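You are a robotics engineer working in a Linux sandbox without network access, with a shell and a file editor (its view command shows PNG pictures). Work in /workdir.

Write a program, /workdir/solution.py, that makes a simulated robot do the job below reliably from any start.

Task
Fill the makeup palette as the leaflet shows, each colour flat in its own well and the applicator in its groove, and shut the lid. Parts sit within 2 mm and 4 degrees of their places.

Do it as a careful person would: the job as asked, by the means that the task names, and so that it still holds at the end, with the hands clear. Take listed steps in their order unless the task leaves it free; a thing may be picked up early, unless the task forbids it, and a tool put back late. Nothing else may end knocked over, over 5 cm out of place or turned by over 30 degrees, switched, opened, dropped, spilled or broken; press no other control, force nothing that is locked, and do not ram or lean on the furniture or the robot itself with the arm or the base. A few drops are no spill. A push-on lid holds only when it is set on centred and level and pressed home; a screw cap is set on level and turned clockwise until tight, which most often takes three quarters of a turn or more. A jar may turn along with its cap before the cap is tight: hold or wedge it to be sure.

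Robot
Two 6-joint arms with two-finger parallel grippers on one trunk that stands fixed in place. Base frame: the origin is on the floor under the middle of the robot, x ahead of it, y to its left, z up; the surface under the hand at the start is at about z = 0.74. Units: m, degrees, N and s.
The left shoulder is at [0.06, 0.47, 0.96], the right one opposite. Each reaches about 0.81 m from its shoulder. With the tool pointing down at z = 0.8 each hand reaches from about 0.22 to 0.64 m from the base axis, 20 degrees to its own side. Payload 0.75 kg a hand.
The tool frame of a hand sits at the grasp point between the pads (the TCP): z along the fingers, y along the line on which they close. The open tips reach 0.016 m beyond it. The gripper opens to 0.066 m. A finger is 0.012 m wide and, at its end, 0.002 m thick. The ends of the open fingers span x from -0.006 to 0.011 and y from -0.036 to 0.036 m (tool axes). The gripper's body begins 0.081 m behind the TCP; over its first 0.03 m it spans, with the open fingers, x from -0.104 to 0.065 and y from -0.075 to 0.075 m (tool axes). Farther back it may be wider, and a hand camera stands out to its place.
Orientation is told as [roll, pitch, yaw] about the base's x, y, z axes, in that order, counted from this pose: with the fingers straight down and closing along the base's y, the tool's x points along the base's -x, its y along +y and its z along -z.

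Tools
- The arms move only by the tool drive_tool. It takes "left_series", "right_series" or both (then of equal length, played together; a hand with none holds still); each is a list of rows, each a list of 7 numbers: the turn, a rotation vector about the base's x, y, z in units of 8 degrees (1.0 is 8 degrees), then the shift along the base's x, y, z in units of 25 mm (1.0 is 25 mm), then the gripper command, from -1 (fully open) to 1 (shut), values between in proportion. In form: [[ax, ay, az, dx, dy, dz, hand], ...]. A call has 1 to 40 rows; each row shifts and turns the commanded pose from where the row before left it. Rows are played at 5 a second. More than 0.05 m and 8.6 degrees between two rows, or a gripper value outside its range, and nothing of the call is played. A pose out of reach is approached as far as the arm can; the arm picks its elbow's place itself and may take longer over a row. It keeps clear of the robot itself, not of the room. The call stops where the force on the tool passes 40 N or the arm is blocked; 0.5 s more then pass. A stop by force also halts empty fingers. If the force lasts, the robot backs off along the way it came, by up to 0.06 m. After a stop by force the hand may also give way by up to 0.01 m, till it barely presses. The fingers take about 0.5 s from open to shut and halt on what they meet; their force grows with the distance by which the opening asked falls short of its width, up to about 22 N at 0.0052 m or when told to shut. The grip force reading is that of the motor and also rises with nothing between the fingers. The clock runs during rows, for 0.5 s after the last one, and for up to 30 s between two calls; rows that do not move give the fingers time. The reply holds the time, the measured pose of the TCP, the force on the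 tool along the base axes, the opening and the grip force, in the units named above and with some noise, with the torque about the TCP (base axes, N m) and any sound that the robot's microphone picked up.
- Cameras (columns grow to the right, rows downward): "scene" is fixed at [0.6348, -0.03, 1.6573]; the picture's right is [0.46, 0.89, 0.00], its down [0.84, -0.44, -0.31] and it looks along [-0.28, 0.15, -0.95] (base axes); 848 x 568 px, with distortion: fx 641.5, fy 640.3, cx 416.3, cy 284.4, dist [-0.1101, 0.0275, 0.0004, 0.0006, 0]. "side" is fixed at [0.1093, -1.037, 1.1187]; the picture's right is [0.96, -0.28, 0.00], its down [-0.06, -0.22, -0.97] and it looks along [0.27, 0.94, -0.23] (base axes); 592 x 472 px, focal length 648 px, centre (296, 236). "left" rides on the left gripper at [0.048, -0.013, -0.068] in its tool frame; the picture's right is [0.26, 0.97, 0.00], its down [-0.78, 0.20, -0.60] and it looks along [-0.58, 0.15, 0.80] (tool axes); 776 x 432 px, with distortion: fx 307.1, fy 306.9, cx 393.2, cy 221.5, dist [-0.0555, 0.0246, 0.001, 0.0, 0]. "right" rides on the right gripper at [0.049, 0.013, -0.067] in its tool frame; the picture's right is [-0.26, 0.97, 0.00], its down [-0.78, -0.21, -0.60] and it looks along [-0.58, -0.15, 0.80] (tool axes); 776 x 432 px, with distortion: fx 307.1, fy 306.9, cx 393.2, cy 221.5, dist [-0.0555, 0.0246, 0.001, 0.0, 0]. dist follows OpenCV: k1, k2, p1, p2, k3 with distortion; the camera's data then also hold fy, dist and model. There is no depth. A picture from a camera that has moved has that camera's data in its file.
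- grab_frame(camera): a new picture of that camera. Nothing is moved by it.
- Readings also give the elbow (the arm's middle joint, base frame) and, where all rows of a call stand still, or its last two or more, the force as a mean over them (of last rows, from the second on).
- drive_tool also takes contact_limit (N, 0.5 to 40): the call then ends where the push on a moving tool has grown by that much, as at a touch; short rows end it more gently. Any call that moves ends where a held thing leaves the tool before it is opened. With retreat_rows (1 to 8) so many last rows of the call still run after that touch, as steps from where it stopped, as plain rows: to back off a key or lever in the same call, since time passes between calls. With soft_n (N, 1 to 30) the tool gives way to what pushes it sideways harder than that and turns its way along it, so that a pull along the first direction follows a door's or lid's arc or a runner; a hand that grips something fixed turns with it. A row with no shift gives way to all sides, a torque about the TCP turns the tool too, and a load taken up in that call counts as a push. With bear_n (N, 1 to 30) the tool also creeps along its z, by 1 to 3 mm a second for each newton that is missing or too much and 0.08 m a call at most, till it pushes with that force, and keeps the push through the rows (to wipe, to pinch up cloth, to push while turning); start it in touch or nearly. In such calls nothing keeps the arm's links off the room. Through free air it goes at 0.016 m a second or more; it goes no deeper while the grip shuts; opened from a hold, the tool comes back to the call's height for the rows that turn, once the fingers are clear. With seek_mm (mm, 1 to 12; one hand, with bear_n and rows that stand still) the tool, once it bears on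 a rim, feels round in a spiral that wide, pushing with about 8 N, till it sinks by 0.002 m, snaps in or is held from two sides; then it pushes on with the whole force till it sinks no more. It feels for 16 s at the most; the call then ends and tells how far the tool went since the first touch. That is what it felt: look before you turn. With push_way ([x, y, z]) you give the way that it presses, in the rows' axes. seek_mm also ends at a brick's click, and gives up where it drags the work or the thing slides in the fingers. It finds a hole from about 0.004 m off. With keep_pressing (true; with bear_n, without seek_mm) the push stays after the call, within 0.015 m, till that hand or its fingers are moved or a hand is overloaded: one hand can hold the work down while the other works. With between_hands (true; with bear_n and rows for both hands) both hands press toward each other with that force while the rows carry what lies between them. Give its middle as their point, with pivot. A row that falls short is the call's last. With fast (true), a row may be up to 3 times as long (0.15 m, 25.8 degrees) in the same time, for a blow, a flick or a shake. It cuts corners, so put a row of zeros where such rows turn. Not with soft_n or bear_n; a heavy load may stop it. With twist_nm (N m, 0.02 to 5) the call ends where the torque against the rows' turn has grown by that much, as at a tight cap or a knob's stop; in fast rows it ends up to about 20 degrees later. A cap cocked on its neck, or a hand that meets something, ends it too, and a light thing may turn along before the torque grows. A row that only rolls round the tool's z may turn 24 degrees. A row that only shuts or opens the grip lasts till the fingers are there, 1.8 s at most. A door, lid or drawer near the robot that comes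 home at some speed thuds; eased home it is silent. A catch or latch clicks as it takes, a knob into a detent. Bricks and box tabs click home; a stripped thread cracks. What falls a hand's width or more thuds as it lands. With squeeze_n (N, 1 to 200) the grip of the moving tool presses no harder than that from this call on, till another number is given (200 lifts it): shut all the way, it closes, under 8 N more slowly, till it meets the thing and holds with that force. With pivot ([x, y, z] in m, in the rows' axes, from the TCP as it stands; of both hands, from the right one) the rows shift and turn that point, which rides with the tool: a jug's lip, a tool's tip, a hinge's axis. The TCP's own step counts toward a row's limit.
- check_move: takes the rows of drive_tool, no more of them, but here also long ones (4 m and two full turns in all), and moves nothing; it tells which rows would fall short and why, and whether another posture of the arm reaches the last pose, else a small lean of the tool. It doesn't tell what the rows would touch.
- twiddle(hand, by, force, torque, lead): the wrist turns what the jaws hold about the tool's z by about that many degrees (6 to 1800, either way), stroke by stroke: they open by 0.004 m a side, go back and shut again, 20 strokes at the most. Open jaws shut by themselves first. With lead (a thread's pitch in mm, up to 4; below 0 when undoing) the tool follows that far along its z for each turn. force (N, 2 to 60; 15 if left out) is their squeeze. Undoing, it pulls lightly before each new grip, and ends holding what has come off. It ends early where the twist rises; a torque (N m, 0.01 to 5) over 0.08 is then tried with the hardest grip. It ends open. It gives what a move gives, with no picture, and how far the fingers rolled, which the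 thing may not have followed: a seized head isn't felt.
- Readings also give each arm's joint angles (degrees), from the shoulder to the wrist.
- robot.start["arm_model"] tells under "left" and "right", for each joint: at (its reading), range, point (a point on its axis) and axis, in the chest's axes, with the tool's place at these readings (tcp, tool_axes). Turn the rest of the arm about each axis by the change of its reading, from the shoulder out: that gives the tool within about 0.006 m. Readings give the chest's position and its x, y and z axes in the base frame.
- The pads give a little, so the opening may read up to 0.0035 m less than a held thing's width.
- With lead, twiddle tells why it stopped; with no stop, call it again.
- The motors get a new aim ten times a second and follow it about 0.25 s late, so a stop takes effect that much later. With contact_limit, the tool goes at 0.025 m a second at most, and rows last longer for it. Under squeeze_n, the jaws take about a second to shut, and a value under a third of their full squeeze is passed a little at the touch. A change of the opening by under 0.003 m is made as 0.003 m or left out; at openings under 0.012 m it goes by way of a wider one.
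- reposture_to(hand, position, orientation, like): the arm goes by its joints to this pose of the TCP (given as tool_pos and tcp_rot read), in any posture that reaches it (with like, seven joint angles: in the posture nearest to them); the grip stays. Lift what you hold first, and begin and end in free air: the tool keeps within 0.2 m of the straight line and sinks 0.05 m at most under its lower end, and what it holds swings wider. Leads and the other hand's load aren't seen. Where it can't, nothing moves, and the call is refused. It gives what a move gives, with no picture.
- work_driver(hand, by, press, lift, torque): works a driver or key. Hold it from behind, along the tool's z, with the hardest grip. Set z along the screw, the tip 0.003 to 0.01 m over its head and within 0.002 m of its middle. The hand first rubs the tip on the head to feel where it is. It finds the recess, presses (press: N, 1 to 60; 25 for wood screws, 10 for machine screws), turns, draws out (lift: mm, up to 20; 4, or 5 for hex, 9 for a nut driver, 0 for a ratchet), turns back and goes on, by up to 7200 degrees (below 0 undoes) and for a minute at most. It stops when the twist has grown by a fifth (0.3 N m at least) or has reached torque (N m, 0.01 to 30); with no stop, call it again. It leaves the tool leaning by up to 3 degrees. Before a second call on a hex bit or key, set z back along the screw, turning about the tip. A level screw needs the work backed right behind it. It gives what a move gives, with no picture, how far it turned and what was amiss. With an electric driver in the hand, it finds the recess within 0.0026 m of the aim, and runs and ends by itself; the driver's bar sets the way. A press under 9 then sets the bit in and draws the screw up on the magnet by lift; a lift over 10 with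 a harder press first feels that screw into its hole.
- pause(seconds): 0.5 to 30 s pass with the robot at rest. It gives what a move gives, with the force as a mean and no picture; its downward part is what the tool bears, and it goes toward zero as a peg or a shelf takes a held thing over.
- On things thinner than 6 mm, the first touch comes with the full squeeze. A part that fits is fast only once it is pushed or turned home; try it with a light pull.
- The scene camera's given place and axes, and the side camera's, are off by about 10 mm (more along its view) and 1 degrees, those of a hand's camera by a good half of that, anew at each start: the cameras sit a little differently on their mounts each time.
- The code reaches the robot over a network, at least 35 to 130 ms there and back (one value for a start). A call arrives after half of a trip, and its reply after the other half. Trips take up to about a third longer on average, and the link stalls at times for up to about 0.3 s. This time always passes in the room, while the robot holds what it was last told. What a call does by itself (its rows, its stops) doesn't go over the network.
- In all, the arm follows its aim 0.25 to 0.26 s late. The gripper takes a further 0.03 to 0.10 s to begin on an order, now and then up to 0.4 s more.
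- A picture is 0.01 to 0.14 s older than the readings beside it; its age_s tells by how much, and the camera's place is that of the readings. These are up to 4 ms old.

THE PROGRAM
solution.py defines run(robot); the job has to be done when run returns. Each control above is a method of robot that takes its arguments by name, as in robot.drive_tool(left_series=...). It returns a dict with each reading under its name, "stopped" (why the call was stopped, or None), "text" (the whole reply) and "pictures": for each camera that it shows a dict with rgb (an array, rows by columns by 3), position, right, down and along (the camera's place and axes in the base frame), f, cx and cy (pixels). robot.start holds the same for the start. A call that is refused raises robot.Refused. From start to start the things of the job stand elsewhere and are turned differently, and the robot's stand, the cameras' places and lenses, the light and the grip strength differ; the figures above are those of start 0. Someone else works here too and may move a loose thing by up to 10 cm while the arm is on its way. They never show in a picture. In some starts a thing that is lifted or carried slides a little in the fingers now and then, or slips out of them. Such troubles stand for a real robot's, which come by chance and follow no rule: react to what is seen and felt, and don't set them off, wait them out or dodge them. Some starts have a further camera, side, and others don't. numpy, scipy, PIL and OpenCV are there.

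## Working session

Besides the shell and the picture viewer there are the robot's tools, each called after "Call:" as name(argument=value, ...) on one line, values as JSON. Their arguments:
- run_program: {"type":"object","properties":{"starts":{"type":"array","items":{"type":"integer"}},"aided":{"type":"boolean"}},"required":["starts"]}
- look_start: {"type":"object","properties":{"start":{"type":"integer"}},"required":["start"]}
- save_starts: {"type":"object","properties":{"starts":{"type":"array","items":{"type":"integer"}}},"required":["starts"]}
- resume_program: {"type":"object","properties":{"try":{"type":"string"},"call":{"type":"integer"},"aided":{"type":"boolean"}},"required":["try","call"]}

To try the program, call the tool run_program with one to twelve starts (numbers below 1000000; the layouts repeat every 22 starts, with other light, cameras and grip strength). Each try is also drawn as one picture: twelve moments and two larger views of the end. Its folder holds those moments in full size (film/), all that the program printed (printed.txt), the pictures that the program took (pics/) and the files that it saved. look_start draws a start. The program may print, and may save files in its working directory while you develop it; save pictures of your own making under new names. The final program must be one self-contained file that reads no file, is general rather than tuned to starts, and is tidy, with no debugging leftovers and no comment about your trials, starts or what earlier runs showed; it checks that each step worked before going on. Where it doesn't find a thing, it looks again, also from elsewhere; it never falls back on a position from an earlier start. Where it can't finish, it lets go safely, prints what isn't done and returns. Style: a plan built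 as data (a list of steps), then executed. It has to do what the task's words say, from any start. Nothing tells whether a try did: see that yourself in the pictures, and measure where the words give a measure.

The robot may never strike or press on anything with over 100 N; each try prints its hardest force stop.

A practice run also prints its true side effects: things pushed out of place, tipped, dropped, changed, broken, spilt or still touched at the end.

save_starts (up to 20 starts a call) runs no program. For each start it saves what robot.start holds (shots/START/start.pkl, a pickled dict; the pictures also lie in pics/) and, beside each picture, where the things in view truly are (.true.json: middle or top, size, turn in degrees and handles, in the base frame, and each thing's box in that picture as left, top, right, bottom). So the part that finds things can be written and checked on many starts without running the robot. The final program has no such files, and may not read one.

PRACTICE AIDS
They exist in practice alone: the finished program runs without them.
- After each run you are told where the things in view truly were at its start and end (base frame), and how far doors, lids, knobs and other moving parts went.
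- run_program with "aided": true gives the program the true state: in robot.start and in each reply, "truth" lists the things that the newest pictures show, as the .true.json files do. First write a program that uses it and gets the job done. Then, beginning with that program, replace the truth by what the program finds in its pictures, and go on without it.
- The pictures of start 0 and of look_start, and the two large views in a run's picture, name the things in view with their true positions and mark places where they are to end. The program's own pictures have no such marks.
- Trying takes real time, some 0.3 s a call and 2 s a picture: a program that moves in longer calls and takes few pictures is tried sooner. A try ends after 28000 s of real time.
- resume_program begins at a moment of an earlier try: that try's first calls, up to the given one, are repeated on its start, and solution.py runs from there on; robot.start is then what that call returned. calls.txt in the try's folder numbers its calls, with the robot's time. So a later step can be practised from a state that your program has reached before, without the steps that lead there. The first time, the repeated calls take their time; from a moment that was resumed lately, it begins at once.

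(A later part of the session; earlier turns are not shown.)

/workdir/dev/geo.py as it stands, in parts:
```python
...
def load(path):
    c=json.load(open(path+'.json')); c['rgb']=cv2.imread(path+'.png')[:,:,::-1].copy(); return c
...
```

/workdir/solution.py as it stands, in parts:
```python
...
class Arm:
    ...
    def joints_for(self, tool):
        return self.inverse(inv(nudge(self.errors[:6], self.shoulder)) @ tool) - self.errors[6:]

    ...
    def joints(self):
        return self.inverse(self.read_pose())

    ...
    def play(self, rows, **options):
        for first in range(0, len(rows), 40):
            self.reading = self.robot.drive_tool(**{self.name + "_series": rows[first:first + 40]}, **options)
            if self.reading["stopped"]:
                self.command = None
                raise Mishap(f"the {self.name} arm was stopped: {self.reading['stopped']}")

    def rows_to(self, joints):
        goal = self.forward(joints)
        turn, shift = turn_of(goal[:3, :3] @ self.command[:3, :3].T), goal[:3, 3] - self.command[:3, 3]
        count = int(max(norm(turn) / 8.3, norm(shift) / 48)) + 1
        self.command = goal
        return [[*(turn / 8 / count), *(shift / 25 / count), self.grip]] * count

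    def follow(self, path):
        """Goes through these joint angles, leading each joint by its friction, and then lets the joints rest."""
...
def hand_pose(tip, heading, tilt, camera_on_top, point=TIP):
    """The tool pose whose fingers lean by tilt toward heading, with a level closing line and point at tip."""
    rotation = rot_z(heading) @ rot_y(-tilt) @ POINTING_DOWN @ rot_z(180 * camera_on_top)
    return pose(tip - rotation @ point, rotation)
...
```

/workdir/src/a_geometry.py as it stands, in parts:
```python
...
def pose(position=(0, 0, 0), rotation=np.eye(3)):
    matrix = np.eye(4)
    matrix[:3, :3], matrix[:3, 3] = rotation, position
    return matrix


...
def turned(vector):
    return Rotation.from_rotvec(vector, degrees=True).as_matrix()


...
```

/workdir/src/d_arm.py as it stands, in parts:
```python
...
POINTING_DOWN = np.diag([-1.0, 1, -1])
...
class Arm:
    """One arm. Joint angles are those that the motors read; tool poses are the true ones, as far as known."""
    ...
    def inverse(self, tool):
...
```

Call:
run_program(starts=[0])

```text
start 0: the program ran to its end; ended at 486 s after 286 calls; force stops 0; side effects: none; picture: runs/008_start0/film.png
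truly, at the start (base frame, m): makeup palette middle [0.458, -0.007, 0.748], turned -91.0 degrees; white eyeshadow pan middle [0.465, 0.16, 0.76], turned -90.0 degrees; yellow eyeshadow pan middle [0.41, 0.16, 0.76], turned -90.0 degrees; orange eyeshadow pan middle [0.52, 0.215, 0.76], turned -90.0 degrees; red eyeshadow pan middle [0.41, 0.27, 0.76], turned -90.0 degrees; purple eyeshadow pan middle [0.52, 0.16, 0.76], turned -90.0 degrees; blue eyeshadow pan middle [0.465, 0.27, 0.76], turned -90.0 degrees; green eyeshadow pan middle [0.41, 0.215, 0.76], turned -90.0 degrees; brown eyeshadow pan middle [0.52, 0.27, 0.76], turned -90.0 degrees; black eyeshadow pan middle [0.465, 0.215, 0.76], turned -90.0 degrees; highlighter pan middle [0.465, -0.17, 0.76], turned -87.0 degrees; blusher pan middle [0.41, -0.17, 0.76], turned -87.0 degrees; bronzer pan middle [0.52, -0.17, 0.76], turned -87.0 degrees; applicator middle [0.465, -0.235, 0.76], turned 0.0 degrees; palette lid middle [0.563, -0.008, 0.82], turned to 112.8 degrees (shut 0.0, open 115.0); blusher board middle [0.465, -0.195, 0.748], turned -90.0 degrees
truly, at the end (base frame, m): makeup palette middle [0.458, -0.007, 0.748], turned -91.0 degrees; white eyeshadow pan middle [0.465, 0.16, 0.76], turned -90.0 degrees; yellow eyeshadow pan middle [0.41, 0.16, 0.76], turned -90.0 degrees; orange eyeshadow pan middle [0.52, 0.215, 0.76], turned -90.0 degrees; red eyeshadow pan middle [0.41, 0.27, 0.76], turned -90.0 degrees; purple eyeshadow pan middle [0.52, 0.16, 0.76], turned -90.0 degrees; blue eyeshadow pan middle [0.465, 0.27, 0.76], turned -90.0 degrees; green eyeshadow pan middle [0.41, 0.215, 0.76], turned -90.0 degrees; brown eyeshadow pan middle [0.52, 0.27, 0.76], turned -90.0 degrees; black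 eyeshadow pan middle [0.465, 0.215, 0.76], turned -90.0 degrees; highlighter pan middle [0.465, -0.17, 0.76], turned -87.0 degrees; blusher pan middle [0.41, -0.17, 0.76], turned -87.0 degrees; bronzer pan middle [0.52, -0.17, 0.76], turned -87.0 degrees; applicator middle [0.465, -0.235, 0.76], turned 0.0 degrees; eyeshadow board middle [0.465, 0.215, 0.748], turned -90.0 degrees; palette lid middle [0.563, -0.008, 0.82], turned to 112.8 degrees (shut 0.0, open 115.0)
truly, parts that move: palette lid turns from 0 (shut) to 115 (open) degrees: 112.8 at the start, 112.8 to 112.8 on the way, 112.8 at the end
.03  0.12] band [0.23 0.75 0.35 0.24 0.36 0.29]
AT [  54.   48.   69.  -27.   36. -133.] miss [-1.14 -1.48  1.57]
   [0, 0, 0] [-1.7  0.   0.7] [ 0.9 -0.1  0.9] [ 0.4  0.3 -3.1] [-0.1 -0.4  0.1] [-0.7  0.  -0.4] [-0.7  1.7 -0.8] [-0.   0.6 -0.5] [ 1.5 -1.6  3.5]
   [0, 0, -10] [-0.9  1.8 -3.2] [-0.7  1.5 -2.6] [ 2.  -1.2  2.1] [ 0.1 -2.1  2.8] [-1.6  1.5 -2.9] [-1.6  1.9 -2.3] [ 0.2 -0.9  2.1] [-0.8  0.8 -3. ]
   [1, 0.5, 0] [-0.1 -0.5  0.5] [-0.4  0.1 -0.4] [ 0.4 -0.3 -0. ] [ 0.7 -0.8  1.7] [0.6 0.5 1.2] [-0.2  0.9 -1.9] [ 0.7 -1.  -0. ] [-0.4 -0.3  0.3]
   [-0.7, 0, 0] [-0.3 -0.8 -0.3] [ 1.6 -0.4  0.5] [ 0.  -0.4  1.5] [ 0.7 -2.2  2.5] [-0.   2.4  0.2] [-1.7 -2.4 -1.1] [-0.3  0.7  0.1] [-1.3  0.7 -0.6]
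   [0, -1, 0.5] [2.6 0.3 1.6] [ 0.8  0.6 -0.3] [ 0.3 -0.6  0.3] [-0.4 -0.3  2. ] [0.9 0.  0.3] [ 1.  -0.4  0.4] [-0.8 -1.4  0.9] [-0.4  4.5 -4.1]
   [0, 0, -6] [-0.3 -2.5  1.6] [-2.3  1.3 -2.2] [ 1.3 -3.2  4. ] [-0.2  1.3 -2.3] [ 0.7 -1.4  0.1] [-0.4 -0.1  1.2] [-0.5  0.3  0.8] [-0.7  1.1 -2.9]
   [0, 0, 25] [-0.4  0.8  0.1] [ 1.4 -0.2 -2.2] [ 0.1 -0.9 -0.6] [ 0.3 -0.1  0.9] [ 0.1 -0.2 -0.3] [-0.5  0.1 -1. ] [ 0.4 -1.1  2.1] [-0.6  0.6  0.9]
   creep [ 0.21 -0.33  0.52] mid [ 0.21 -1.29 -0.79  0.03  0.03 -0.05] band [0.24 0.94 0.34 0.16 0.25 0.27]
AT [  43.   25.  105.  -18.   41. -115.] miss [-4.14  0.21 -6.09]
   [0, 0, 0] [ 1.  -0.1  1.9] [-0.3  0.4 -1.8] [-1.   0.5  0.7] [-1.3 -0.2 -0.3] [-1.1  1.5 -1.7] [ 1.5 -2.   1.4] [-0.   0.3  0.8] [-0.8  0.1 -0.3]
   [0, 0, -10] [-0.3  1.3 -2.3] [-0.1 -0.3 -0.9] [ 1.2  0.7 -0.3] [ 0.3 -1.7  1.8] [-0.9  0.2 -1.3] [-0.9  0.3 -0. ] [3.  0.5 1. ] [-0.4  2.3 -1.2]
   [1, 0.5, 0] [ 0.7  0.9 -0.1] [-1.  -0.8  1.1] [-0.6  0.3  1.3] [ 0.  -0.3 -0.4] [-0.2  1.1 -0.5] [ 1.8 -0.5  2.7] [-1.5  2.6  0.6] [-0.7  1.7 -1.1]
   [-0.7, 0, 0] [ 1.  -1.3  0.1] [ 0.8 -0.8  0. ] [ 0.1 -0.4  0. ] [-0.  -0.2  0.7] [-0.9  1.1 -0.5] [ 0.1 -1.1 -0.4] [1.3 0.2 1.5] [-1.4  0.6 -0.3]
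   [0, -1, 0.5] [-2.7  0.5 -0.1] [-1.1  0.7 -0. ] [ 2.1 -0.4  2.9] [-0.3 -0.7  0.8] [ 0.6  0.3 -1.6] [-0.3  1.1  0.2] [-1.   1.8 -0.1] [ 0.1 -1.4  0.1]
   [0, 0, -6] [ 1.3 -0.2  0.5] [-0.6  0.3  1.4] [-1.5  1.3 -2.2] [ 0.7 -0.3 -0.1] [ 0.4 -0.8  0.2] [1.5 0.2 0.2] [ 0.8 -1.7  0. ] [-0.5  0.  -0.6]
   [0, 0, 25] [-1.6 -0.2  1. ] [0.6 0.  0.7] [-0.5  0.8 -0.7] [ 0.3 -0.9  0.5] [-1.1  0.2 -1.8] [ 1.3 -0.4 -0.4] [ 1.6 -1.5  0.7] [ 0.5 -0.6  0.3]
   creep [ 0.2 -0.5  0.7] mid [ 0.27 -1.03 -0.73  0.21  0.04 -0.16] band [0.19 0.73 0.37 0.15 0.16 0.15]
calls 287 cpu 1.9
```

```bash
cd /workdir; cat > dev/u2.py <<'E'
exec(open('/workdir/dev/lib.py').read())
L=pickle.load(open(sys.argv[1]+'/log.pkl','rb'))
class Rb: start=L[0][2]
a=Arm(Rb,'left'); out=[]
for n,k,rep in L[1:]:
    if n=='reposture_to' and k['hand']=='left':
        cmd=pose(np.array(k['position'])*1000,Rotation.from_euler('xyz',k['orientation'],degrees=True).as_matrix()@POINTING_DOWN); a.reading=rep
    if n=='drive_tool' and 'left_series' in k:
        C=[]
        for r in k['left_series']:
            cmd=pose(cmd[:3,3]+25*np.array(r[3:6]),turned(8*np.array(r[:3]))@cmd[:3,:3]); C.append(a.inverse(cmd))
        q0=a.joints; t0=a.reading['time_s']; a.reading=rep; out.append((q0,np.array(C),a.joints,rep['time_s']-t0))
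for q0,C,q1,dt in out[int(sys.argv[2]):int(sys.argv[3])]:
    print(len(C),round(dt,1),'push',C[-2]-q0,'moved',q1-q0,'lag',C[-2]-q1)
pickle.dump(out,open('tmp/moves.pkl','wb'))
E
python3 dev/u2.py runs/008_start0 10 70
```

```text
5 1.5 push [ 0.35 -1.96  0.15  0.14  0.1  -0.1 ] moved [ 0.05 -0.4   0.29 -0.21  0.14  0.21] lag [ 0.3  -1.56 -0.14  0.35 -0.04 -0.31]
7 2.0 push [ 0.04  1.15 -1.03 -0.2  -1.43  0.41] moved [-0.04  1.65 -0.17 -0.33 -1.28  0.56] lag [ 0.08 -0.5  -0.86  0.14 -0.15 -0.15]
5 1.6 push [ 0.35 -1.73 -0.01  0.23  0.04 -0.23] moved [ 0.03 -0.02  0.01 -0.01  0.02  0.03] lag [ 0.32 -1.71 -0.03  0.24  0.02 -0.26]
5 1.5 push [ 0.35 -1.75  0.08  0.23  0.04 -0.23] moved [-0.01 -0.02  0.    0.21  0.04 -0.28] lag [ 0.36 -1.73  0.08  0.03 -0.    0.06]
5 1.8 push [ 0.41 -1.9  -0.76  0.23  0.04 -0.23] moved [ 0.01 -0.38  0.    0.47 -0.01 -0.38] lag [ 0.4  -1.52 -0.76 -0.24  0.04  0.15]
5 1.5 push [-0.2  -0.09 -0.9   0.23  0.04 -0.23] moved [ 0.03  0.29 -0.03  0.5   0.14 -0.35] lag [-0.22 -0.38 -0.87 -0.27 -0.1   0.12]
5 1.6 push [-0.24 -0.36  0.2  -0.95 -0.41  0.7 ] moved [-0.04  0.04  0.59 -0.65 -0.21  0.36] lag [-0.19 -0.4  -0.39 -0.3  -0.21  0.34]
5 1.6 push [ 0.08 -1.58 -1.58 -0.6  -0.27  0.67] moved [-0.03 -0.05 -0.78  0.02 -0.08 -0.02] lag [ 0.1  -1.53 -0.79 -0.62 -0.19  0.69]
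5 1.5 push [-0.25 -0.35  0.12 -0.31 -0.01  0.32] moved [-0.15  0.04  0.26  0.23  0.63 -0.09] lag [-0.1  -0.39 -0.14 -0.54 -0.64  0.41]
5 1.6 push [ 0.41 -0.35 -0.88 -1.15 -0.83  0.92] moved [-0.04  0.03 -0.16 -0.28 -0.47 -0.01] lag [ 0.45 -0.38 -0.72 -0.86 -0.36  0.93]
5 1.5 push [ 0.47 -0.33 -0.41 -0.48 -0.12  0.57] moved [ 0.13  0.14 -0.01 -0.55 -0.11  0.62] lag [ 0.34 -0.47 -0.39  0.07 -0.01 -0.05]
5 1.6 push [ 0.12 -1.69  0.05 -0.48 -0.12  0.57] moved [ 0.04 -0.01  0.11 -0.61 -0.03  0.57] lag [ 0.08 -1.68 -0.06  0.12 -0.09  0.  ]
5 1.5 push [-0.23 -1.93 -0.04  0.74 -0.35 -0.65] moved [-0.02 -0.12  0.13  0.55 -0.27 -0.39] lag [-0.21 -1.81 -0.17  0.19 -0.08 -0.26]
5 1.6 push [-0.24 -1.87 -0.08 -0.26  0.04  0.26] moved [ 0.01 -0.07 -0.02 -0.45  0.11  0.56] lag [-0.25 -1.79 -0.07  0.18 -0.08 -0.3 ]
5 1.5 push [-0.38 -0.52 -0.78  0.91  0.33 -1.21] moved [-0.11  0.03 -0.09  1.11  0.47 -1.16] lag [-0.26 -0.54 -0.69 -0.2  -0.14 -0.05]
5 1.6 push [ 0.01 -0.44 -0.92 -0.47 -0.18  0.34] moved [-0.01  0.03 -0.06 -0.03 -0.12  0.  ] lag [ 0.02 -0.47 -0.86 -0.44 -0.06  0.33]
5 1.5 push [ 0.01 -0.43 -0.92 -0.47 -0.18  0.34] moved [-0.04 -0.   -0.05  0.2   0.1  -0.22] lag [ 0.05 -0.43 -0.86 -0.67 -0.28  0.56]
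5 1.7 push [ 0.35 -0.27 -0.87 -0.47 -0.18  0.34] moved [ 0.02  0.01 -0.02  0.11 -0.07 -0.36] lag [ 0.33 -0.28 -0.85 -0.58 -0.11  0.7 ]
5 1.6 push [ 0.47 -1.55 -0.9  -0.47 -0.18  0.34] moved [ 0.19 -0.02 -0.2  -0.61 -0.28  0.27] lag [ 0.29 -1.53 -0.7   0.14  0.1   0.07]
5 1.5 push [ 0.34 -1.69  0.25 -0.47  0.15  1.3 ] moved [-0.05  0.02  0.27 -0.3  -0.36  0.74] lag [ 0.39 -1.71 -0.02 -0.17  0.5   0.56]
5 1.6 push [ 0.45 -1.88 -0.74  0.16  0.93 -0.34] moved [ 0.02 -0.06 -0.06  0.42  0.57 -0.46] lag [ 0.43 -1.82 -0.68 -0.25  0.36  0.11]
5 1.5 push [ 0.46 -0.27  0.03 -0.54  0.14  0.39] moved [ 0.02  0.13  0.18 -0.38 -0.15  0.03] lag [ 0.44 -0.41 -0.15 -0.16  0.28  0.36]
5 1.6 push [ 0.54 -1.97 -0.89  0.04  0.48  0.97] moved [ 0.26 -0.27 -0.05  0.18  0.32  0.41] lag [ 0.27 -1.7  -0.85 -0.14  0.16  0.56]
5 1.5 push [-0.41 -0.08 -1.02 -0.49  0.01  0.28] moved [-0.14  0.49 -0.4  -0.42  0.37  0.05] lag [-0.27 -0.57 -0.62 -0.06 -0.36  0.23]
5 1.6 push [-0.34 -2.18  0.26  0.35 -0.76 -0.25] moved [-0.07 -0.23 -0.01  0.56 -0.63 -0.31] lag [-0.27 -1.95  0.27 -0.21 -0.13  0.06]
5 1.5 push [-0.3  -2.04  0.65 -0.52  0.04  0.34] moved [-0.29 -0.24  0.74 -0.75 -0.13  0.47] lag [-0.   -1.8  -0.09  0.23  0.18 -0.13]
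6 1.8 push [ 0.72  0.44 -0.94 -0.08 -0.78  0.94] moved [ 0.36  0.63 -0.08 -0.17 -0.65  0.31] lag [ 0.36 -0.18 -0.86  0.09 -0.13  0.63]
5 1.6 push [-0.1   0.07 -1.   -0.34  0.05  0.34] moved [-0.12  0.56 -0.21 -0.08 -0.07  0.03] lag [ 0.02 -0.49 -0.79 -0.25  0.12  0.3 ]
5 1.5 push [ 0.54 -2.06 -0.03 -0.34  0.05  0.34] moved [ 0.13 -0.28  0.06 -0.31  0.01  0.16] lag [ 0.41 -1.78 -0.09 -0.02  0.04  0.18]
5 1.6 push [-0.09 -0.4  -0.85  0.71  0.31 -0.16] moved [-0.   -0.02 -0.05  0.16  0.35  0.13] lag [-0.09 -0.38 -0.8   0.55 -0.04 -0.29]
5 1.5 push [ 0.42 -0.26 -0.92 -0.   -0.13  0.13] moved [ 0.01  0.2  -0.27  0.52  0.23 -0.45] lag [ 0.4  -0.47 -0.65 -0.52 -0.36  0.57]
5 1.6 push [-0.16 -1.94  0.22  0.   -0.78  0.59] moved [ 0.   -0.17  0.25 -0.29 -0.79  0.45] lag [-0.17 -1.77 -0.02  0.29  0.    0.14]
5 1.6 push [-0.28 -1.81  0.16 -0.    0.05 -0.09] moved [-0.27 -0.04  0.2   0.1  -0.31 -0.3 ] lag [-0.01 -1.78 -0.04 -0.1   0.37  0.21]
5 1.5 push [ 0.62 -0.39 -0.88  0.64  0.79 -0.42] moved [ 0.16  0.05 -0.13  0.17  0.69 -0.2 ] lag [ 0.46 -0.44 -0.76  0.47  0.1  -0.22]
10 2.6 push [ 0.22 -4.99 -1.41  2.77  3.56 -2.8 ] moved [ 0.03 -3.09 -0.49  2.56  3.49 -2.58] lag [ 0.19 -1.9  -0.92  0.21  0.07 -0.21]
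5 1.5 push [-0.06 -2.01 -1.06 -0.82 -0.27  0.34] moved [-0.08 -0.16 -0.23 -0.58 -0.2   0.14] lag [ 0.01 -1.84 -0.83 -0.24 -0.07  0.2 ]
5 1.6 push [ 0.6  -1.16  0.04  0.05  0.03 -0.03] moved [ 0.2  -0.04  0.1   0.22 -0.07 -0.17] lag [ 0.4  -1.12 -0.06 -0.17  0.1   0.15]
5 1.5 push [-0.18 -0.41 -0.85  0.52  0.39  0.29] moved [-0.01 -0.01  0.11  0.15 -0.26  0.45] lag [-0.17 -0.4  -0.96  0.37  0.65 -0.16]
5 1.6 push [-0.32 -0.18 -1.08 -0.37  1.03 -0.83] moved [-0.13  0.08 -0.03 -0.1   0.69 -0.69] lag [-0.19 -0.26 -1.05 -0.27  0.34 -0.14]
5 1.5 push [ 0.07 -0.25 -1.16  0.46 -0.22  0.39] moved [ 0.02  0.14 -0.18  0.3  -0.    0.23] lag [ 0.06 -0.39 -0.98  0.17 -0.21  0.15]
5 1.6 push [-0.23 -1.85 -1.09 -0.09  0.01 -0.02] moved [-0.11 -0.16 -0.2   0.16 -0.14 -0.4 ] lag [-0.12 -1.69 -0.89 -0.25  0.14  0.38]
5 1.6 push [ 0.37 -0.27  0.03 -0.09  0.01 -0.02] moved [-0.01  0.01  0.5   0.16 -0.13 -0.23] lag [ 0.38 -0.28 -0.46 -0.25  0.14  0.21]
9 7.1 push [-19.1    5.31  -8.88   4.44  -0.44 -12.39] moved [-19.38   5.79  -8.     4.38   0.06 -12.66] lag [ 0.28 -0.48 -0.87  0.06 -0.51  0.27]
5 1.6 push [ 0.98 -2.1  -0.11 -0.63 -0.73  0.87] moved [ 0.58  0.04 -0.06 -0.4  -0.56  0.59] lag [ 0.4  -2.14 -0.05 -0.23 -0.17  0.28]
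5 1.6 push [-0.09 -2.5   0.35 -0.04  0.01  0.18] moved [-0.01 -0.41  0.15  0.05  0.41  0.  ] lag [-0.08 -2.09  0.2  -0.09 -0.4   0.18]
5 1.5 push [-0.24 -0.54  0.18 -0.04  0.01  0.18] moved [-0.05  0.04  0.02  0.1   0.15 -0.12] lag [-0.19 -0.57  0.16 -0.13 -0.14  0.3 ]
5 1.7 push [-0.27 -0.51 -0.66 -0.04  0.01  0.18] moved [-0.2   0.17 -0.22  0.1   0.41 -0.1 ] lag [-0.07 -0.68 -0.43 -0.14 -0.4   0.28]
5 1.6 push [ 0.38 -2.28  0.63 -0.04 -0.91  0.41] moved [ 0.01 -0.36  0.66  0.24 -0.86  0.05] lag [ 0.36 -1.92 -0.03 -0.28 -0.06  0.36]
5 1.5 push [-0.07 -0.41 -0.9  -0.04  0.12  0.2 ] moved [ 0.01  0.03 -0.01 -0.24  0.09  0.4 ] lag [-0.08 -0.44 -0.89  0.2   0.03 -0.2 ]
5 1.6 push [ 0.38 -0.32 -1.22 -0.04  0.12  0.2 ] moved [ 0.    0.   -0.   -0.09  0.05  0.27] lag [ 0.37 -0.33 -1.22  0.05  0.07 -0.07]
5 1.5 push [ 0.44 -0.04 -1.59  0.29  0.36 -0.6 ] moved [ 0.17  0.53 -0.73  0.38  0.31 -0.75] lag [ 0.27 -0.57 -0.86 -0.09  0.04  0.15]
6 1.8 push [-0.3   0.33  0.47 -1.34 -1.87  1.28] moved [-0.19  0.83  0.41 -0.57 -1.57  0.59] lag [-0.11 -0.5   0.06 -0.76 -0.3   0.69]
5 1.5 push [-0.14 -0.48  0.15 -0.44 -0.11  0.44] moved [-0.07  0.04  0.23 -0.13  0.    0.09] lag [-0.08 -0.52 -0.08 -0.32 -0.12  0.35]
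5 1.6 push [ 0.42 -1.96 -0.98 -0.44 -0.11  0.44] moved [ 0.01 -0.11 -0.21  0.08  0.07  0.08] lag [ 0.41 -1.85 -0.77 -0.52 -0.18  0.37]
5 1.5 push [ 0.5  -0.38  0.06 -0.44 -0.11  0.44] moved [ 0.1   0.09 -0.05  0.04  0.2   0.06] lag [ 0.41 -0.47  0.11 -0.49 -0.32  0.38]
5 1.6 push [-0.07 -0.41 -0.33 -0.44 -0.11  0.44] moved [-0.03 -0.02  0.07  0.13 -0.12 -0.14] lag [-0.04 -0.38 -0.4  -0.58  0.01  0.58]
5 1.6 push [-0.07 -0.35 -0.75 -0.44 -0.11  0.44] moved [ 0.03  0.11 -0.09 -0.09  0.15  0.2 ] lag [-0.1  -0.46 -0.66 -0.36 -0.26  0.25]
5 1.5 push [ 0.41 -1.95  0.37 -1.08 -0.67  0.23] moved [-0.03 -0.08  0.12 -0.58 -0.31 -0.19] lag [ 0.43 -1.87  0.25 -0.5  -0.37  0.42]
5 1.6 push [ 0.51 -1.17  0.32 -0.32 -0.16  0.55] moved [ 0.06  0.02  0.18  0.08 -0.    0.12] lag [ 0.45 -1.19  0.15 -0.4  -0.16  0.44]
5 1.5 push [-0.15 -0.4  -0.88 -0.32 -0.16  0.55] moved [ 0.02  0.17 -0.22 -0.2   0.02  0.37] lag [-0.17 -0.58 -0.66 -0.12 -0.19  0.19]
```

```bash
cd /workdir; cat > dev/e6.py <<'E'
def run(robot):
    L,R=Arm(robot,'left'),Arm(robot,'right')
    def go(a,T):
        q0,q1=a.joints,a.joints_for(T); a.follow(np.linspace(q0,q1,int(abs(q1-q0).max()/5)+3)[1:])
    go(R,hand_pose((230,-470,980),0,0,False))
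    a=L
    go(a,hand_pose((330,250,950),-20,10,False)); go(a,hand_pose((330,250,950),0,20,True))
    go(a,hand_pose(np.array((480,160,830.)),-10,20,True))
    Z=[0]*6+[-1]
    def up(mm): return [0,0,0,0,0,mm/25,-1]
    def test(name,rowsf,n=10,**k):
        Q=[]
        for i in range(n+1):
            a.reading=robot.drive_tool(left_series=rowsf(i),**k); Q.append(a.joints)
        Q=np.array(Q); print(name.ljust(28),'step sd',np.diff(Q,axis=0).std(0),'mean',Q.mean(0)-a.inverse(a.command))
    test('zero',lambda i:[Z],5)
    test('0.05 updown',lambda i:[up(.05),up(-.05)])
    test('0.3 updown',lambda i:[up(.3),up(-.3)])
    test('1 updown',lambda i:[up(1),up(-1)])
    test('3 updown',lambda i:[up(3),up(-3)])
    test('6 updown',lambda i:[up(6),up(-6)])
    test('6 updown hold',lambda i:[up(6),Z,Z,Z,up(-6)])
    test('6 updown + zeros',lambda i:[up(6),up(-6),Z,Z,Z])
    test('6 updown slow',lambda i:[up(1)]*6+[up(-1)]*6)
    test('6 updown taper',lambda i:[up(6),up(-3),up(-1.5),up(-.8),up(-.4),up(-.2),up(-.1)])
    test('6 updown contact',lambda i:[up(6),up(-6)],contact_limit=30)
    test('6 updown tiny',lambda i:[up(6),up(-6)]+[up(.05),up(-.05)]*2)
    q=a.inverse(a.command)
    for j in (4,3,0,1,2):
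        out=[]
        for d in list(np.arange(1,9)*.2)+list(1.6-np.arange(1,17)*.2)+[-1,-.5,0]:
            e=np.zeros(6); e[j]=d; a.play(a.rows_to(q+e)); out.append(a.joints[j]-q[j]-d)
        print('sweep',j,np.array(out))
E
cat src/[a-d]_*.py dev/e6.py dev/hook.py > solution.py
```

```text
(no output)
```

Call:
run_program(starts=[0], aided=true)

```text
start 0: the program ran to its end; ended at 299 s after 268 calls; force stops 0; side effects: none; picture: runs/009_start0/film.png
truly, at the start (base frame, m): makeup palette middle [0.458, -0.007, 0.748], turned -91.0 degrees; white eyeshadow pan middle [0.465, 0.16, 0.76], turned -90.0 degrees; yellow eyeshadow pan middle [0.41, 0.16, 0.76], turned -90.0 degrees; orange eyeshadow pan middle [0.52, 0.215, 0.76], turned -90.0 degrees; red eyeshadow pan middle [0.41, 0.27, 0.76], turned -90.0 degrees; purple eyeshadow pan middle [0.52, 0.16, 0.76], turned -90.0 degrees; blue eyeshadow pan middle [0.465, 0.27, 0.76], turned -90.0 degrees; green eyeshadow pan middle [0.41, 0.215, 0.76], turned -90.0 degrees; brown eyeshadow pan middle [0.52, 0.27, 0.76], turned -90.0 degrees; black eyeshadow pan middle [0.465, 0.215, 0.76], turned -90.0 degrees; highlighter pan middle [0.465, -0.17, 0.76], turned -87.0 degrees; blusher pan middle [0.41, -0.17, 0.76], turned -87.0 degrees; bronzer pan middle [0.52, -0.17, 0.76], turned -87.0 degrees; applicator middle [0.465, -0.235, 0.76], turned 0.0 degrees; palette lid middle [0.563, -0.008, 0.82], turned to 112.8 degrees (shut 0.0, open 115.0); blusher board middle [0.465, -0.195, 0.748], turned -90.0 degrees
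truly, at the end (base frame, m): makeup palette middle [0.458, -0.007, 0.748], turned -91.0 degrees; white eyeshadow pan middle [0.465, 0.16, 0.76], turned -90.0 degrees; yellow eyeshadow pan middle [0.41, 0.16, 0.76], turned -90.0 degrees; orange eyeshadow pan middle [0.52, 0.215, 0.76], turned -90.0 degrees; red eyeshadow pan middle [0.41, 0.27, 0.76], turned -90.0 degrees; purple eyeshadow pan middle [0.52, 0.16, 0.76], turned -90.0 degrees; blue eyeshadow pan middle [0.465, 0.27, 0.76], turned -90.0 degrees; green eyeshadow pan middle [0.41, 0.215, 0.76], turned -90.0 degrees; brown eyeshadow pan middle [0.52, 0.27, 0.76], turned -90.0 degrees; black eyeshadow pan middle [0.465, 0.215, 0.76], turned -90.0 degrees; highlighter pan middle [0.465, -0.17, 0.76], turned -87.0 degrees; blusher pan middle [0.41, -0.17, 0.76], turned -87.0 degrees; bronzer pan middle [0.52, -0.17, 0.76], turned -87.0 degrees; applicator middle [0.465, -0.235, 0.76], turned 0.0 degrees; eyeshadow board middle [0.465, 0.215, 0.748], turned -90.0 degrees; palette lid middle [0.563, -0.008, 0.82], turned to 112.8 degrees (shut 0.0, open 115.0)
truly, parts that move: palette lid turns from 0 (shut) to 115 (open) degrees: 112.8 at the start, 112.8 to 112.8 on the way, 112.8 at the end
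zero                         step sd [0.01 0.01 0.03 0.   0.01 0.01] mean [-0.15  1.37  0.75  0.33  0.01 -0.35]
0.05 updown                  step sd [0.03 0.02 0.06 0.07 0.08 0.09] mean [-0.08  1.29  0.62  0.23  0.36 -0.23]
0.3 updown                   step sd [0.02 0.01 0.03 0.03 0.03 0.04] mean [-0.07  1.25  0.35  0.24  0.41 -0.2 ]
1 updown                     step sd [0.   0.01 0.02 0.01 0.05 0.01] mean [-0.03  1.17  0.33  0.25  0.38 -0.2 ]
3 updown                     step sd [0.02 0.02 0.06 0.08 0.12 0.08] mean [-0.02  1.17  0.23  0.25  0.57 -0.2 ]
6 updown                     step sd [0.01 0.02 0.06 0.05 0.13 0.05] mean [-0.02  1.15  0.17  0.29  0.55 -0.24]
6 updown hold                step sd [0.02 0.02 0.04 0.09 0.09 0.08] mean [-0.02  1.07  0.06  0.37  0.54 -0.4 ]
6 updown + zeros             step sd [0.02 0.01 0.05 0.09 0.13 0.1 ] mean [-0.04  1.    0.14  0.35  0.5  -0.41]
6 updown slow                step sd [0.02 0.03 0.05 0.08 0.23 0.12] mean [-0.04  0.98 -0.01  0.38  0.56 -0.46]
6 updown taper               step sd [0.02 0.02 0.04 0.11 0.11 0.1 ] mean [-0.05  0.94  0.09  0.32  0.51 -0.35]
6 updown contact             step sd [0.02 0.02 0.05 0.08 0.15 0.11] mean [-0.03  0.96  0.11  0.38  0.58 -0.46]
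6 updown tiny                step sd [0.01 0.02 0.05 0.07 0.15 0.09] mean [-0.03  0.98  0.07  0.34  0.56 -0.4 ]
sweep 4 [ 0.11 -0.11 -0.21 -0.13 -0.35 -0.38  0.37  0.32  0.51 -0.11  0.02  0.21  0.4  -0.09  0.05  0.39  0.26  0.37  0.26  0.49  0.14  0.34  0.45  0.05  0.07  0.01 -0.27]
sweep 3 [-0.03 -0.23 -0.02 -0.21 -0.41  0.09  0.06  0.05  0.24  0.19  0.39  0.54  0.12  0.24  0.07  0.27  0.22  0.03  0.23  0.36  0.56  0.77  0.18  0.37 -0.25  0.07  0.22]
sweep 0 [-0.21 -0.39 -0.51 -0.34 -0.37 -0.33 -0.22 -0.15  0.01  0.21  0.22  0.38  0.18  0.23  0.12  0.24  0.27  0.16  0.29  0.32  0.36  0.24  0.13  0.28 -0.33 -0.22 -0.31]
sweep 1 [0.78 0.55 0.4  0.23 0.04 0.26 0.19 0.12 0.43 0.61 0.82 1.04 1.23 1.45 1.6  1.82 1.79 1.93 1.99 2.   2.13 1.67 1.79 1.61 1.   0.52 0.42]
sweep 2 [ 0.39  0.22  0.03  0.18  0.16  0.14 -0.01  0.33  0.56  0.76  0.79  0.8   0.73  0.84  0.93  1.01  0.8   0.97  1.03  0.54  0.65  0.68  0.88  1.01  0.32  0.14 -0.01]
calls 269 cpu 1.0
```

```bash
cd /workdir; cat runs/009_start0/printed.txt
```

```text
zero                         step sd [0.01 0.01 0.03 0.   0.01 0.01] mean [-0.15  1.37  0.75  0.33  0.01 -0.35]
0.05 updown                  step sd [0.03 0.02 0.06 0.07 0.08 0.09] mean [-0.08  1.29  0.62  0.23  0.36 -0.23]
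0.3 updown                   step sd [0.02 0.01 0.03 0.03 0.03 0.04] mean [-0.07  1.25  0.35  0.24  0.41 -0.2 ]
1 updown                     step sd [0.   0.01 0.02 0.01 0.05 0.01] mean [-0.03  1.17  0.33  0.25  0.38 -0.2 ]
3 updown                     step sd [0.02 0.02 0.06 0.08 0.12 0.08] mean [-0.02  1.17  0.23  0.25  0.57 -0.2 ]
6 updown                     step sd [0.01 0.02 0.06 0.05 0.13 0.05] mean [-0.02  1.15  0.17  0.29  0.55 -0.24]
6 updown hold                step sd [0.02 0.02 0.04 0.09 0.09 0.08] mean [-0.02  1.07  0.06  0.37  0.54 -0.4 ]
6 updown + zeros             step sd [0.02 0.01 0.05 0.09 0.13 0.1 ] mean [-0.04  1.    0.14  0.35  0.5  -0.41]
6 updown slow                step sd [0.02 0.03 0.05 0.08 0.23 0.12] mean [-0.04  0.98 -0.01  0.38  0.56 -0.46]
6 updown taper               step sd [0.02 0.02 0.04 0.11 0.11 0.1 ] mean [-0.05  0.94  0.09  0.32  0.51 -0.35]
6 updown contact             step sd [0.02 0.02 0.05 0.08 0.15 0.11] mean [-0.03  0.96  0.11  0.38  0.58 -0.46]
6 updown tiny                step sd [0.01 0.02 0.05 0.07 0.15 0.09] mean [-0.03  0.98  0.07  0.34  0.56 -0.4 ]
sweep 4 [ 0.11 -0.11 -0.21 -0.13 -0.35 -0.38  0.37  0.32  0.51 -0.11  0.02  0.21  0.4  -0.09  0.05  0.39  0.26  0.37  0.26  0.49  0.14  0.34  0.45  0.05  0.07  0.01 -0.27]
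sweep 3 [-0.03 -0.23 -0.02 -0.21 -0.41  0.09  0.06  0.05  0.24  0.19  0.39  0.54  0.12  0.24  0.07  0.27  0.22  0.03  0.23  0.36  0.56  0.77  0.18  0.37 -0.25  0.07  0.22]
sweep 0 [-0.21 -0.39 -0.51 -0.34 -0.37 -0.33 -0.22 -0.15  0.01  0.21  0.22  0.38  0.18  0.23  0.12  0.24  0.27  0.16  0.29  0.32  0.36  0.24  0.13  0.28 -0.33 -0.22 -0.31]
sweep 1 [0.78 0.55 0.4  0.23 0.04 0.26 0.19 0.12 0.43 0.61 0.82 1.04 1.23 1.45 1.6  1.82 1.79 1.93 1.99 2.   2.13 1.67 1.79 1.61 1.   0.52 0.42]
sweep 2 [ 0.39  0.22  0.03  0.18  0.16  0.14 -0.01  0.33  0.56  0.76  0.79  0.8   0.73  0.84  0.93  1.01  0.8   0.97  1.03  0.54  0.65  0.68  0.88  1.01  0.32  0.14 -0.01]
calls 269 cpu 1.0
```

```bash
cd /workdir; ls; ls dev src runs tmp; wc -l src/*.py; cat src/a_geometry.py src/b_things.py
```

```text
dev
pics
runs
shots
solution.py
src
start0
tmp
dev:
base.py
colstat.py
e1.py
e2.py
e3.py
e4.py
e5.py
e6.py
geo.py
hook.py
kin.py
lib.py
mont.py
t1.py
t2.py
t3.py
t4.py
t5.py
t6.py
t7.py
t8.py
t9.py
u1.py
u2.py
v0.py

runs:
003_start4
004_start0
005_start0
006_start0
007_start0
007_start12
007_start21
008_start0
009_start0

src:
a_geometry.py
b_things.py
c_vision.py
d_arm.py

tmp:
m.png
m0.png
m1.png
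m2.png
mounts.pkl
moves.pkl
palfits.pkl
palfits2.pkl
   72 src/a_geometry.py
   62 src/b_things.py
  301 src/c_vision.py
  135 src/d_arm.py
  570 total
"""Fills the makeup palette as its leaflet shows and shuts the lid.

Lengths are in millimetres and angles in degrees; poses are 4 x 4 matrices.
"""
import copy
from collections import namedtuple

import cv2
import numpy as np
from numpy.linalg import inv, norm
from scipy.spatial.transform import Rotation


# ---------------------------------------------------------------- poses

def pose(position=(0, 0, 0), rotation=np.eye(3)):
    matrix = np.eye(4)
    matrix[:3, :3], matrix[:3, 3] = rotation, position
    return matrix


def rot_z(angle):
    c, s = np.cos(np.radians(angle)), np.sin(np.radians(angle))
    return np.array([[c, -s, 0], [s, c, 0], [0, 0, 1]])


def rot_y(angle):
    c, s = np.cos(np.radians(angle)), np.sin(np.radians(angle))
    return np.array([[c, 0, s], [0, 1, 0], [-s, 0, c]])


def turned(vector):
    return Rotation.from_rotvec(vector, degrees=True).as_matrix()


def turn_of(rotation):
    return Rotation.from_matrix(rotation).as_rotvec(degrees=True)


def carry(frame, points):
    return np.asarray(points, float) @ frame[:3, :3].T + frame[:3, 3]


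def nudge(step, pivot=(0, 0, 0)):
    """The motion that shifts by step[:3] and turns by step[3:] about the pivot."""
    rotation = turned(step[3:])
    return pose(np.asarray(step[:3]) + pivot - rotation @ pivot, rotation)


def yaw_of(frame):
    return np.degrees(np.arctan2(frame[1, 0], frame[0, 0]))


def lean_of(frame):
    return np.degrees(np.arccos(np.clip(frame[2, 2], -1, 1)))


def wrap(angle, period=360):
    return (angle + period / 2) % period - period / 2


def grid(*axes):
    return np.stack(np.meshgrid(*axes, indexing="ij"), -1).reshape(-1, len(axes)).astype(float)


def unit(vectors):
    return vectors / np.maximum(np.linalg.norm(vectors, axis=-1, keepdims=True), 1e-9)


def jacobian(function, at):
    value = function(at)
    return np.stack([(function(at + step) - value) / 0.01 for step in 0.01 * np.eye(len(at))], 1)


# ---------------------------------------------------------------- the things of the job
# The palette's frame lies in the middle of its top face: x to the right, y toward the hinge.
# A part's frame lies in the middle of its top face, x along its longer side.

TABLE = 740.0
PALETTE_HALF, PALETTE_HEIGHT, PALETTE_COLOUR = (94.7, 70.9), 14.0, (204, 172, 159)
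HINGE_Y, LID_LENGTH, LID_OPEN = 72.0, 146.0, 113.0
PART_HEIGHT, WELL_DEPTH, WELL_PLAY = 8.0, 5.0, 0.65
RAIL_LEVEL = TABLE + 24

ROUND, OBLONG, STICK = (13.0, 13.0), (22.0, 13.0), (50.0, 4.0)

# The leaflet, in its order: name, half sizes, middle of the well, colour in white light.
LEAFLET = [
    ("white", ROUND, (-68, 44), (255, 255, 250)),
    ("yellow", ROUND, (-32, 44), (250, 212, 62)),
    ("orange", ROUND, (4, 44), (199, 107, 47)),
    ("red", ROUND, (-68, 8), (168, 58, 53)),
    ("purple", ROUND, (-32, 8), (107, 66, 140)),
    ("blue", ROUND, (4, 8), (55, 91, 164)),
    ("green", ROUND, (-68, -28), (73, 153, 83)),
    ("brown", ROUND, (-32, -28), (86, 61, 45)),
    ("black", ROUND, (4, -28), (54, 52, 54)),
    ("highlighter", OBLONG, (58, 44), (255, 245, 205)),
    ("blusher", OBLONG, (58, 8), (255, 168, 203)),
    ("bronzer", OBLONG, (58, -28), (165, 108, 67)),
    ("applicator", STICK, (0, -56.5), (50, 50, 52)),
]


class Part:
    def __init__(self, name, half, well, colour):
        self.name, self.half, self.colour = name, half, np.array(colour, float)
        self.well = pose((*well, 0))
        self.seat = pose((*well, PART_HEIGHT - WELL_DEPTH))
        self.pose = None        # where it was last seen, in the base frame
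        self.seated = None      # its pose in the palette's frame, once it lies in its well

    def outline(self, grow=0.0, spacing=2.5):
        return outline(np.add(self.half, grow), self.half == ROUND, spacing)

    def hull(self, grow=0.0):
        rim = self.outline(grow)[0]
        return np.vstack([rim + (0, 0, grow), rim - (0, 0, PART_HEIGHT + grow)])


def outline(half, is_round=False, spacing=2.5, corner=2.0):
    """Points round a circle or a rectangle, and their outward normals."""
    if is_round:
        angles = np.linspace(0, 2 * np.pi, int(2 * np.pi * half[0] / spacing), endpoint=False)
        normals = np.c_[np.cos(angles), np.sin(angles), 0 * angles]
        return normals * half[0], normals
    points, normals = [], []
    for quarter in range(4):
        out, along = rot_z(90 * quarter).T[:2]
        span = half[1 - quarter % 2] - corner
        steps = np.linspace(-span, span, int(2 * span / spacing) + 2)
        points.append(out * half[quarter % 2] + np.outer(steps, along))
        normals.append(np.tile(out, (len(steps), 1)))
    return np.vstack(points), np.vstack(normals)
```

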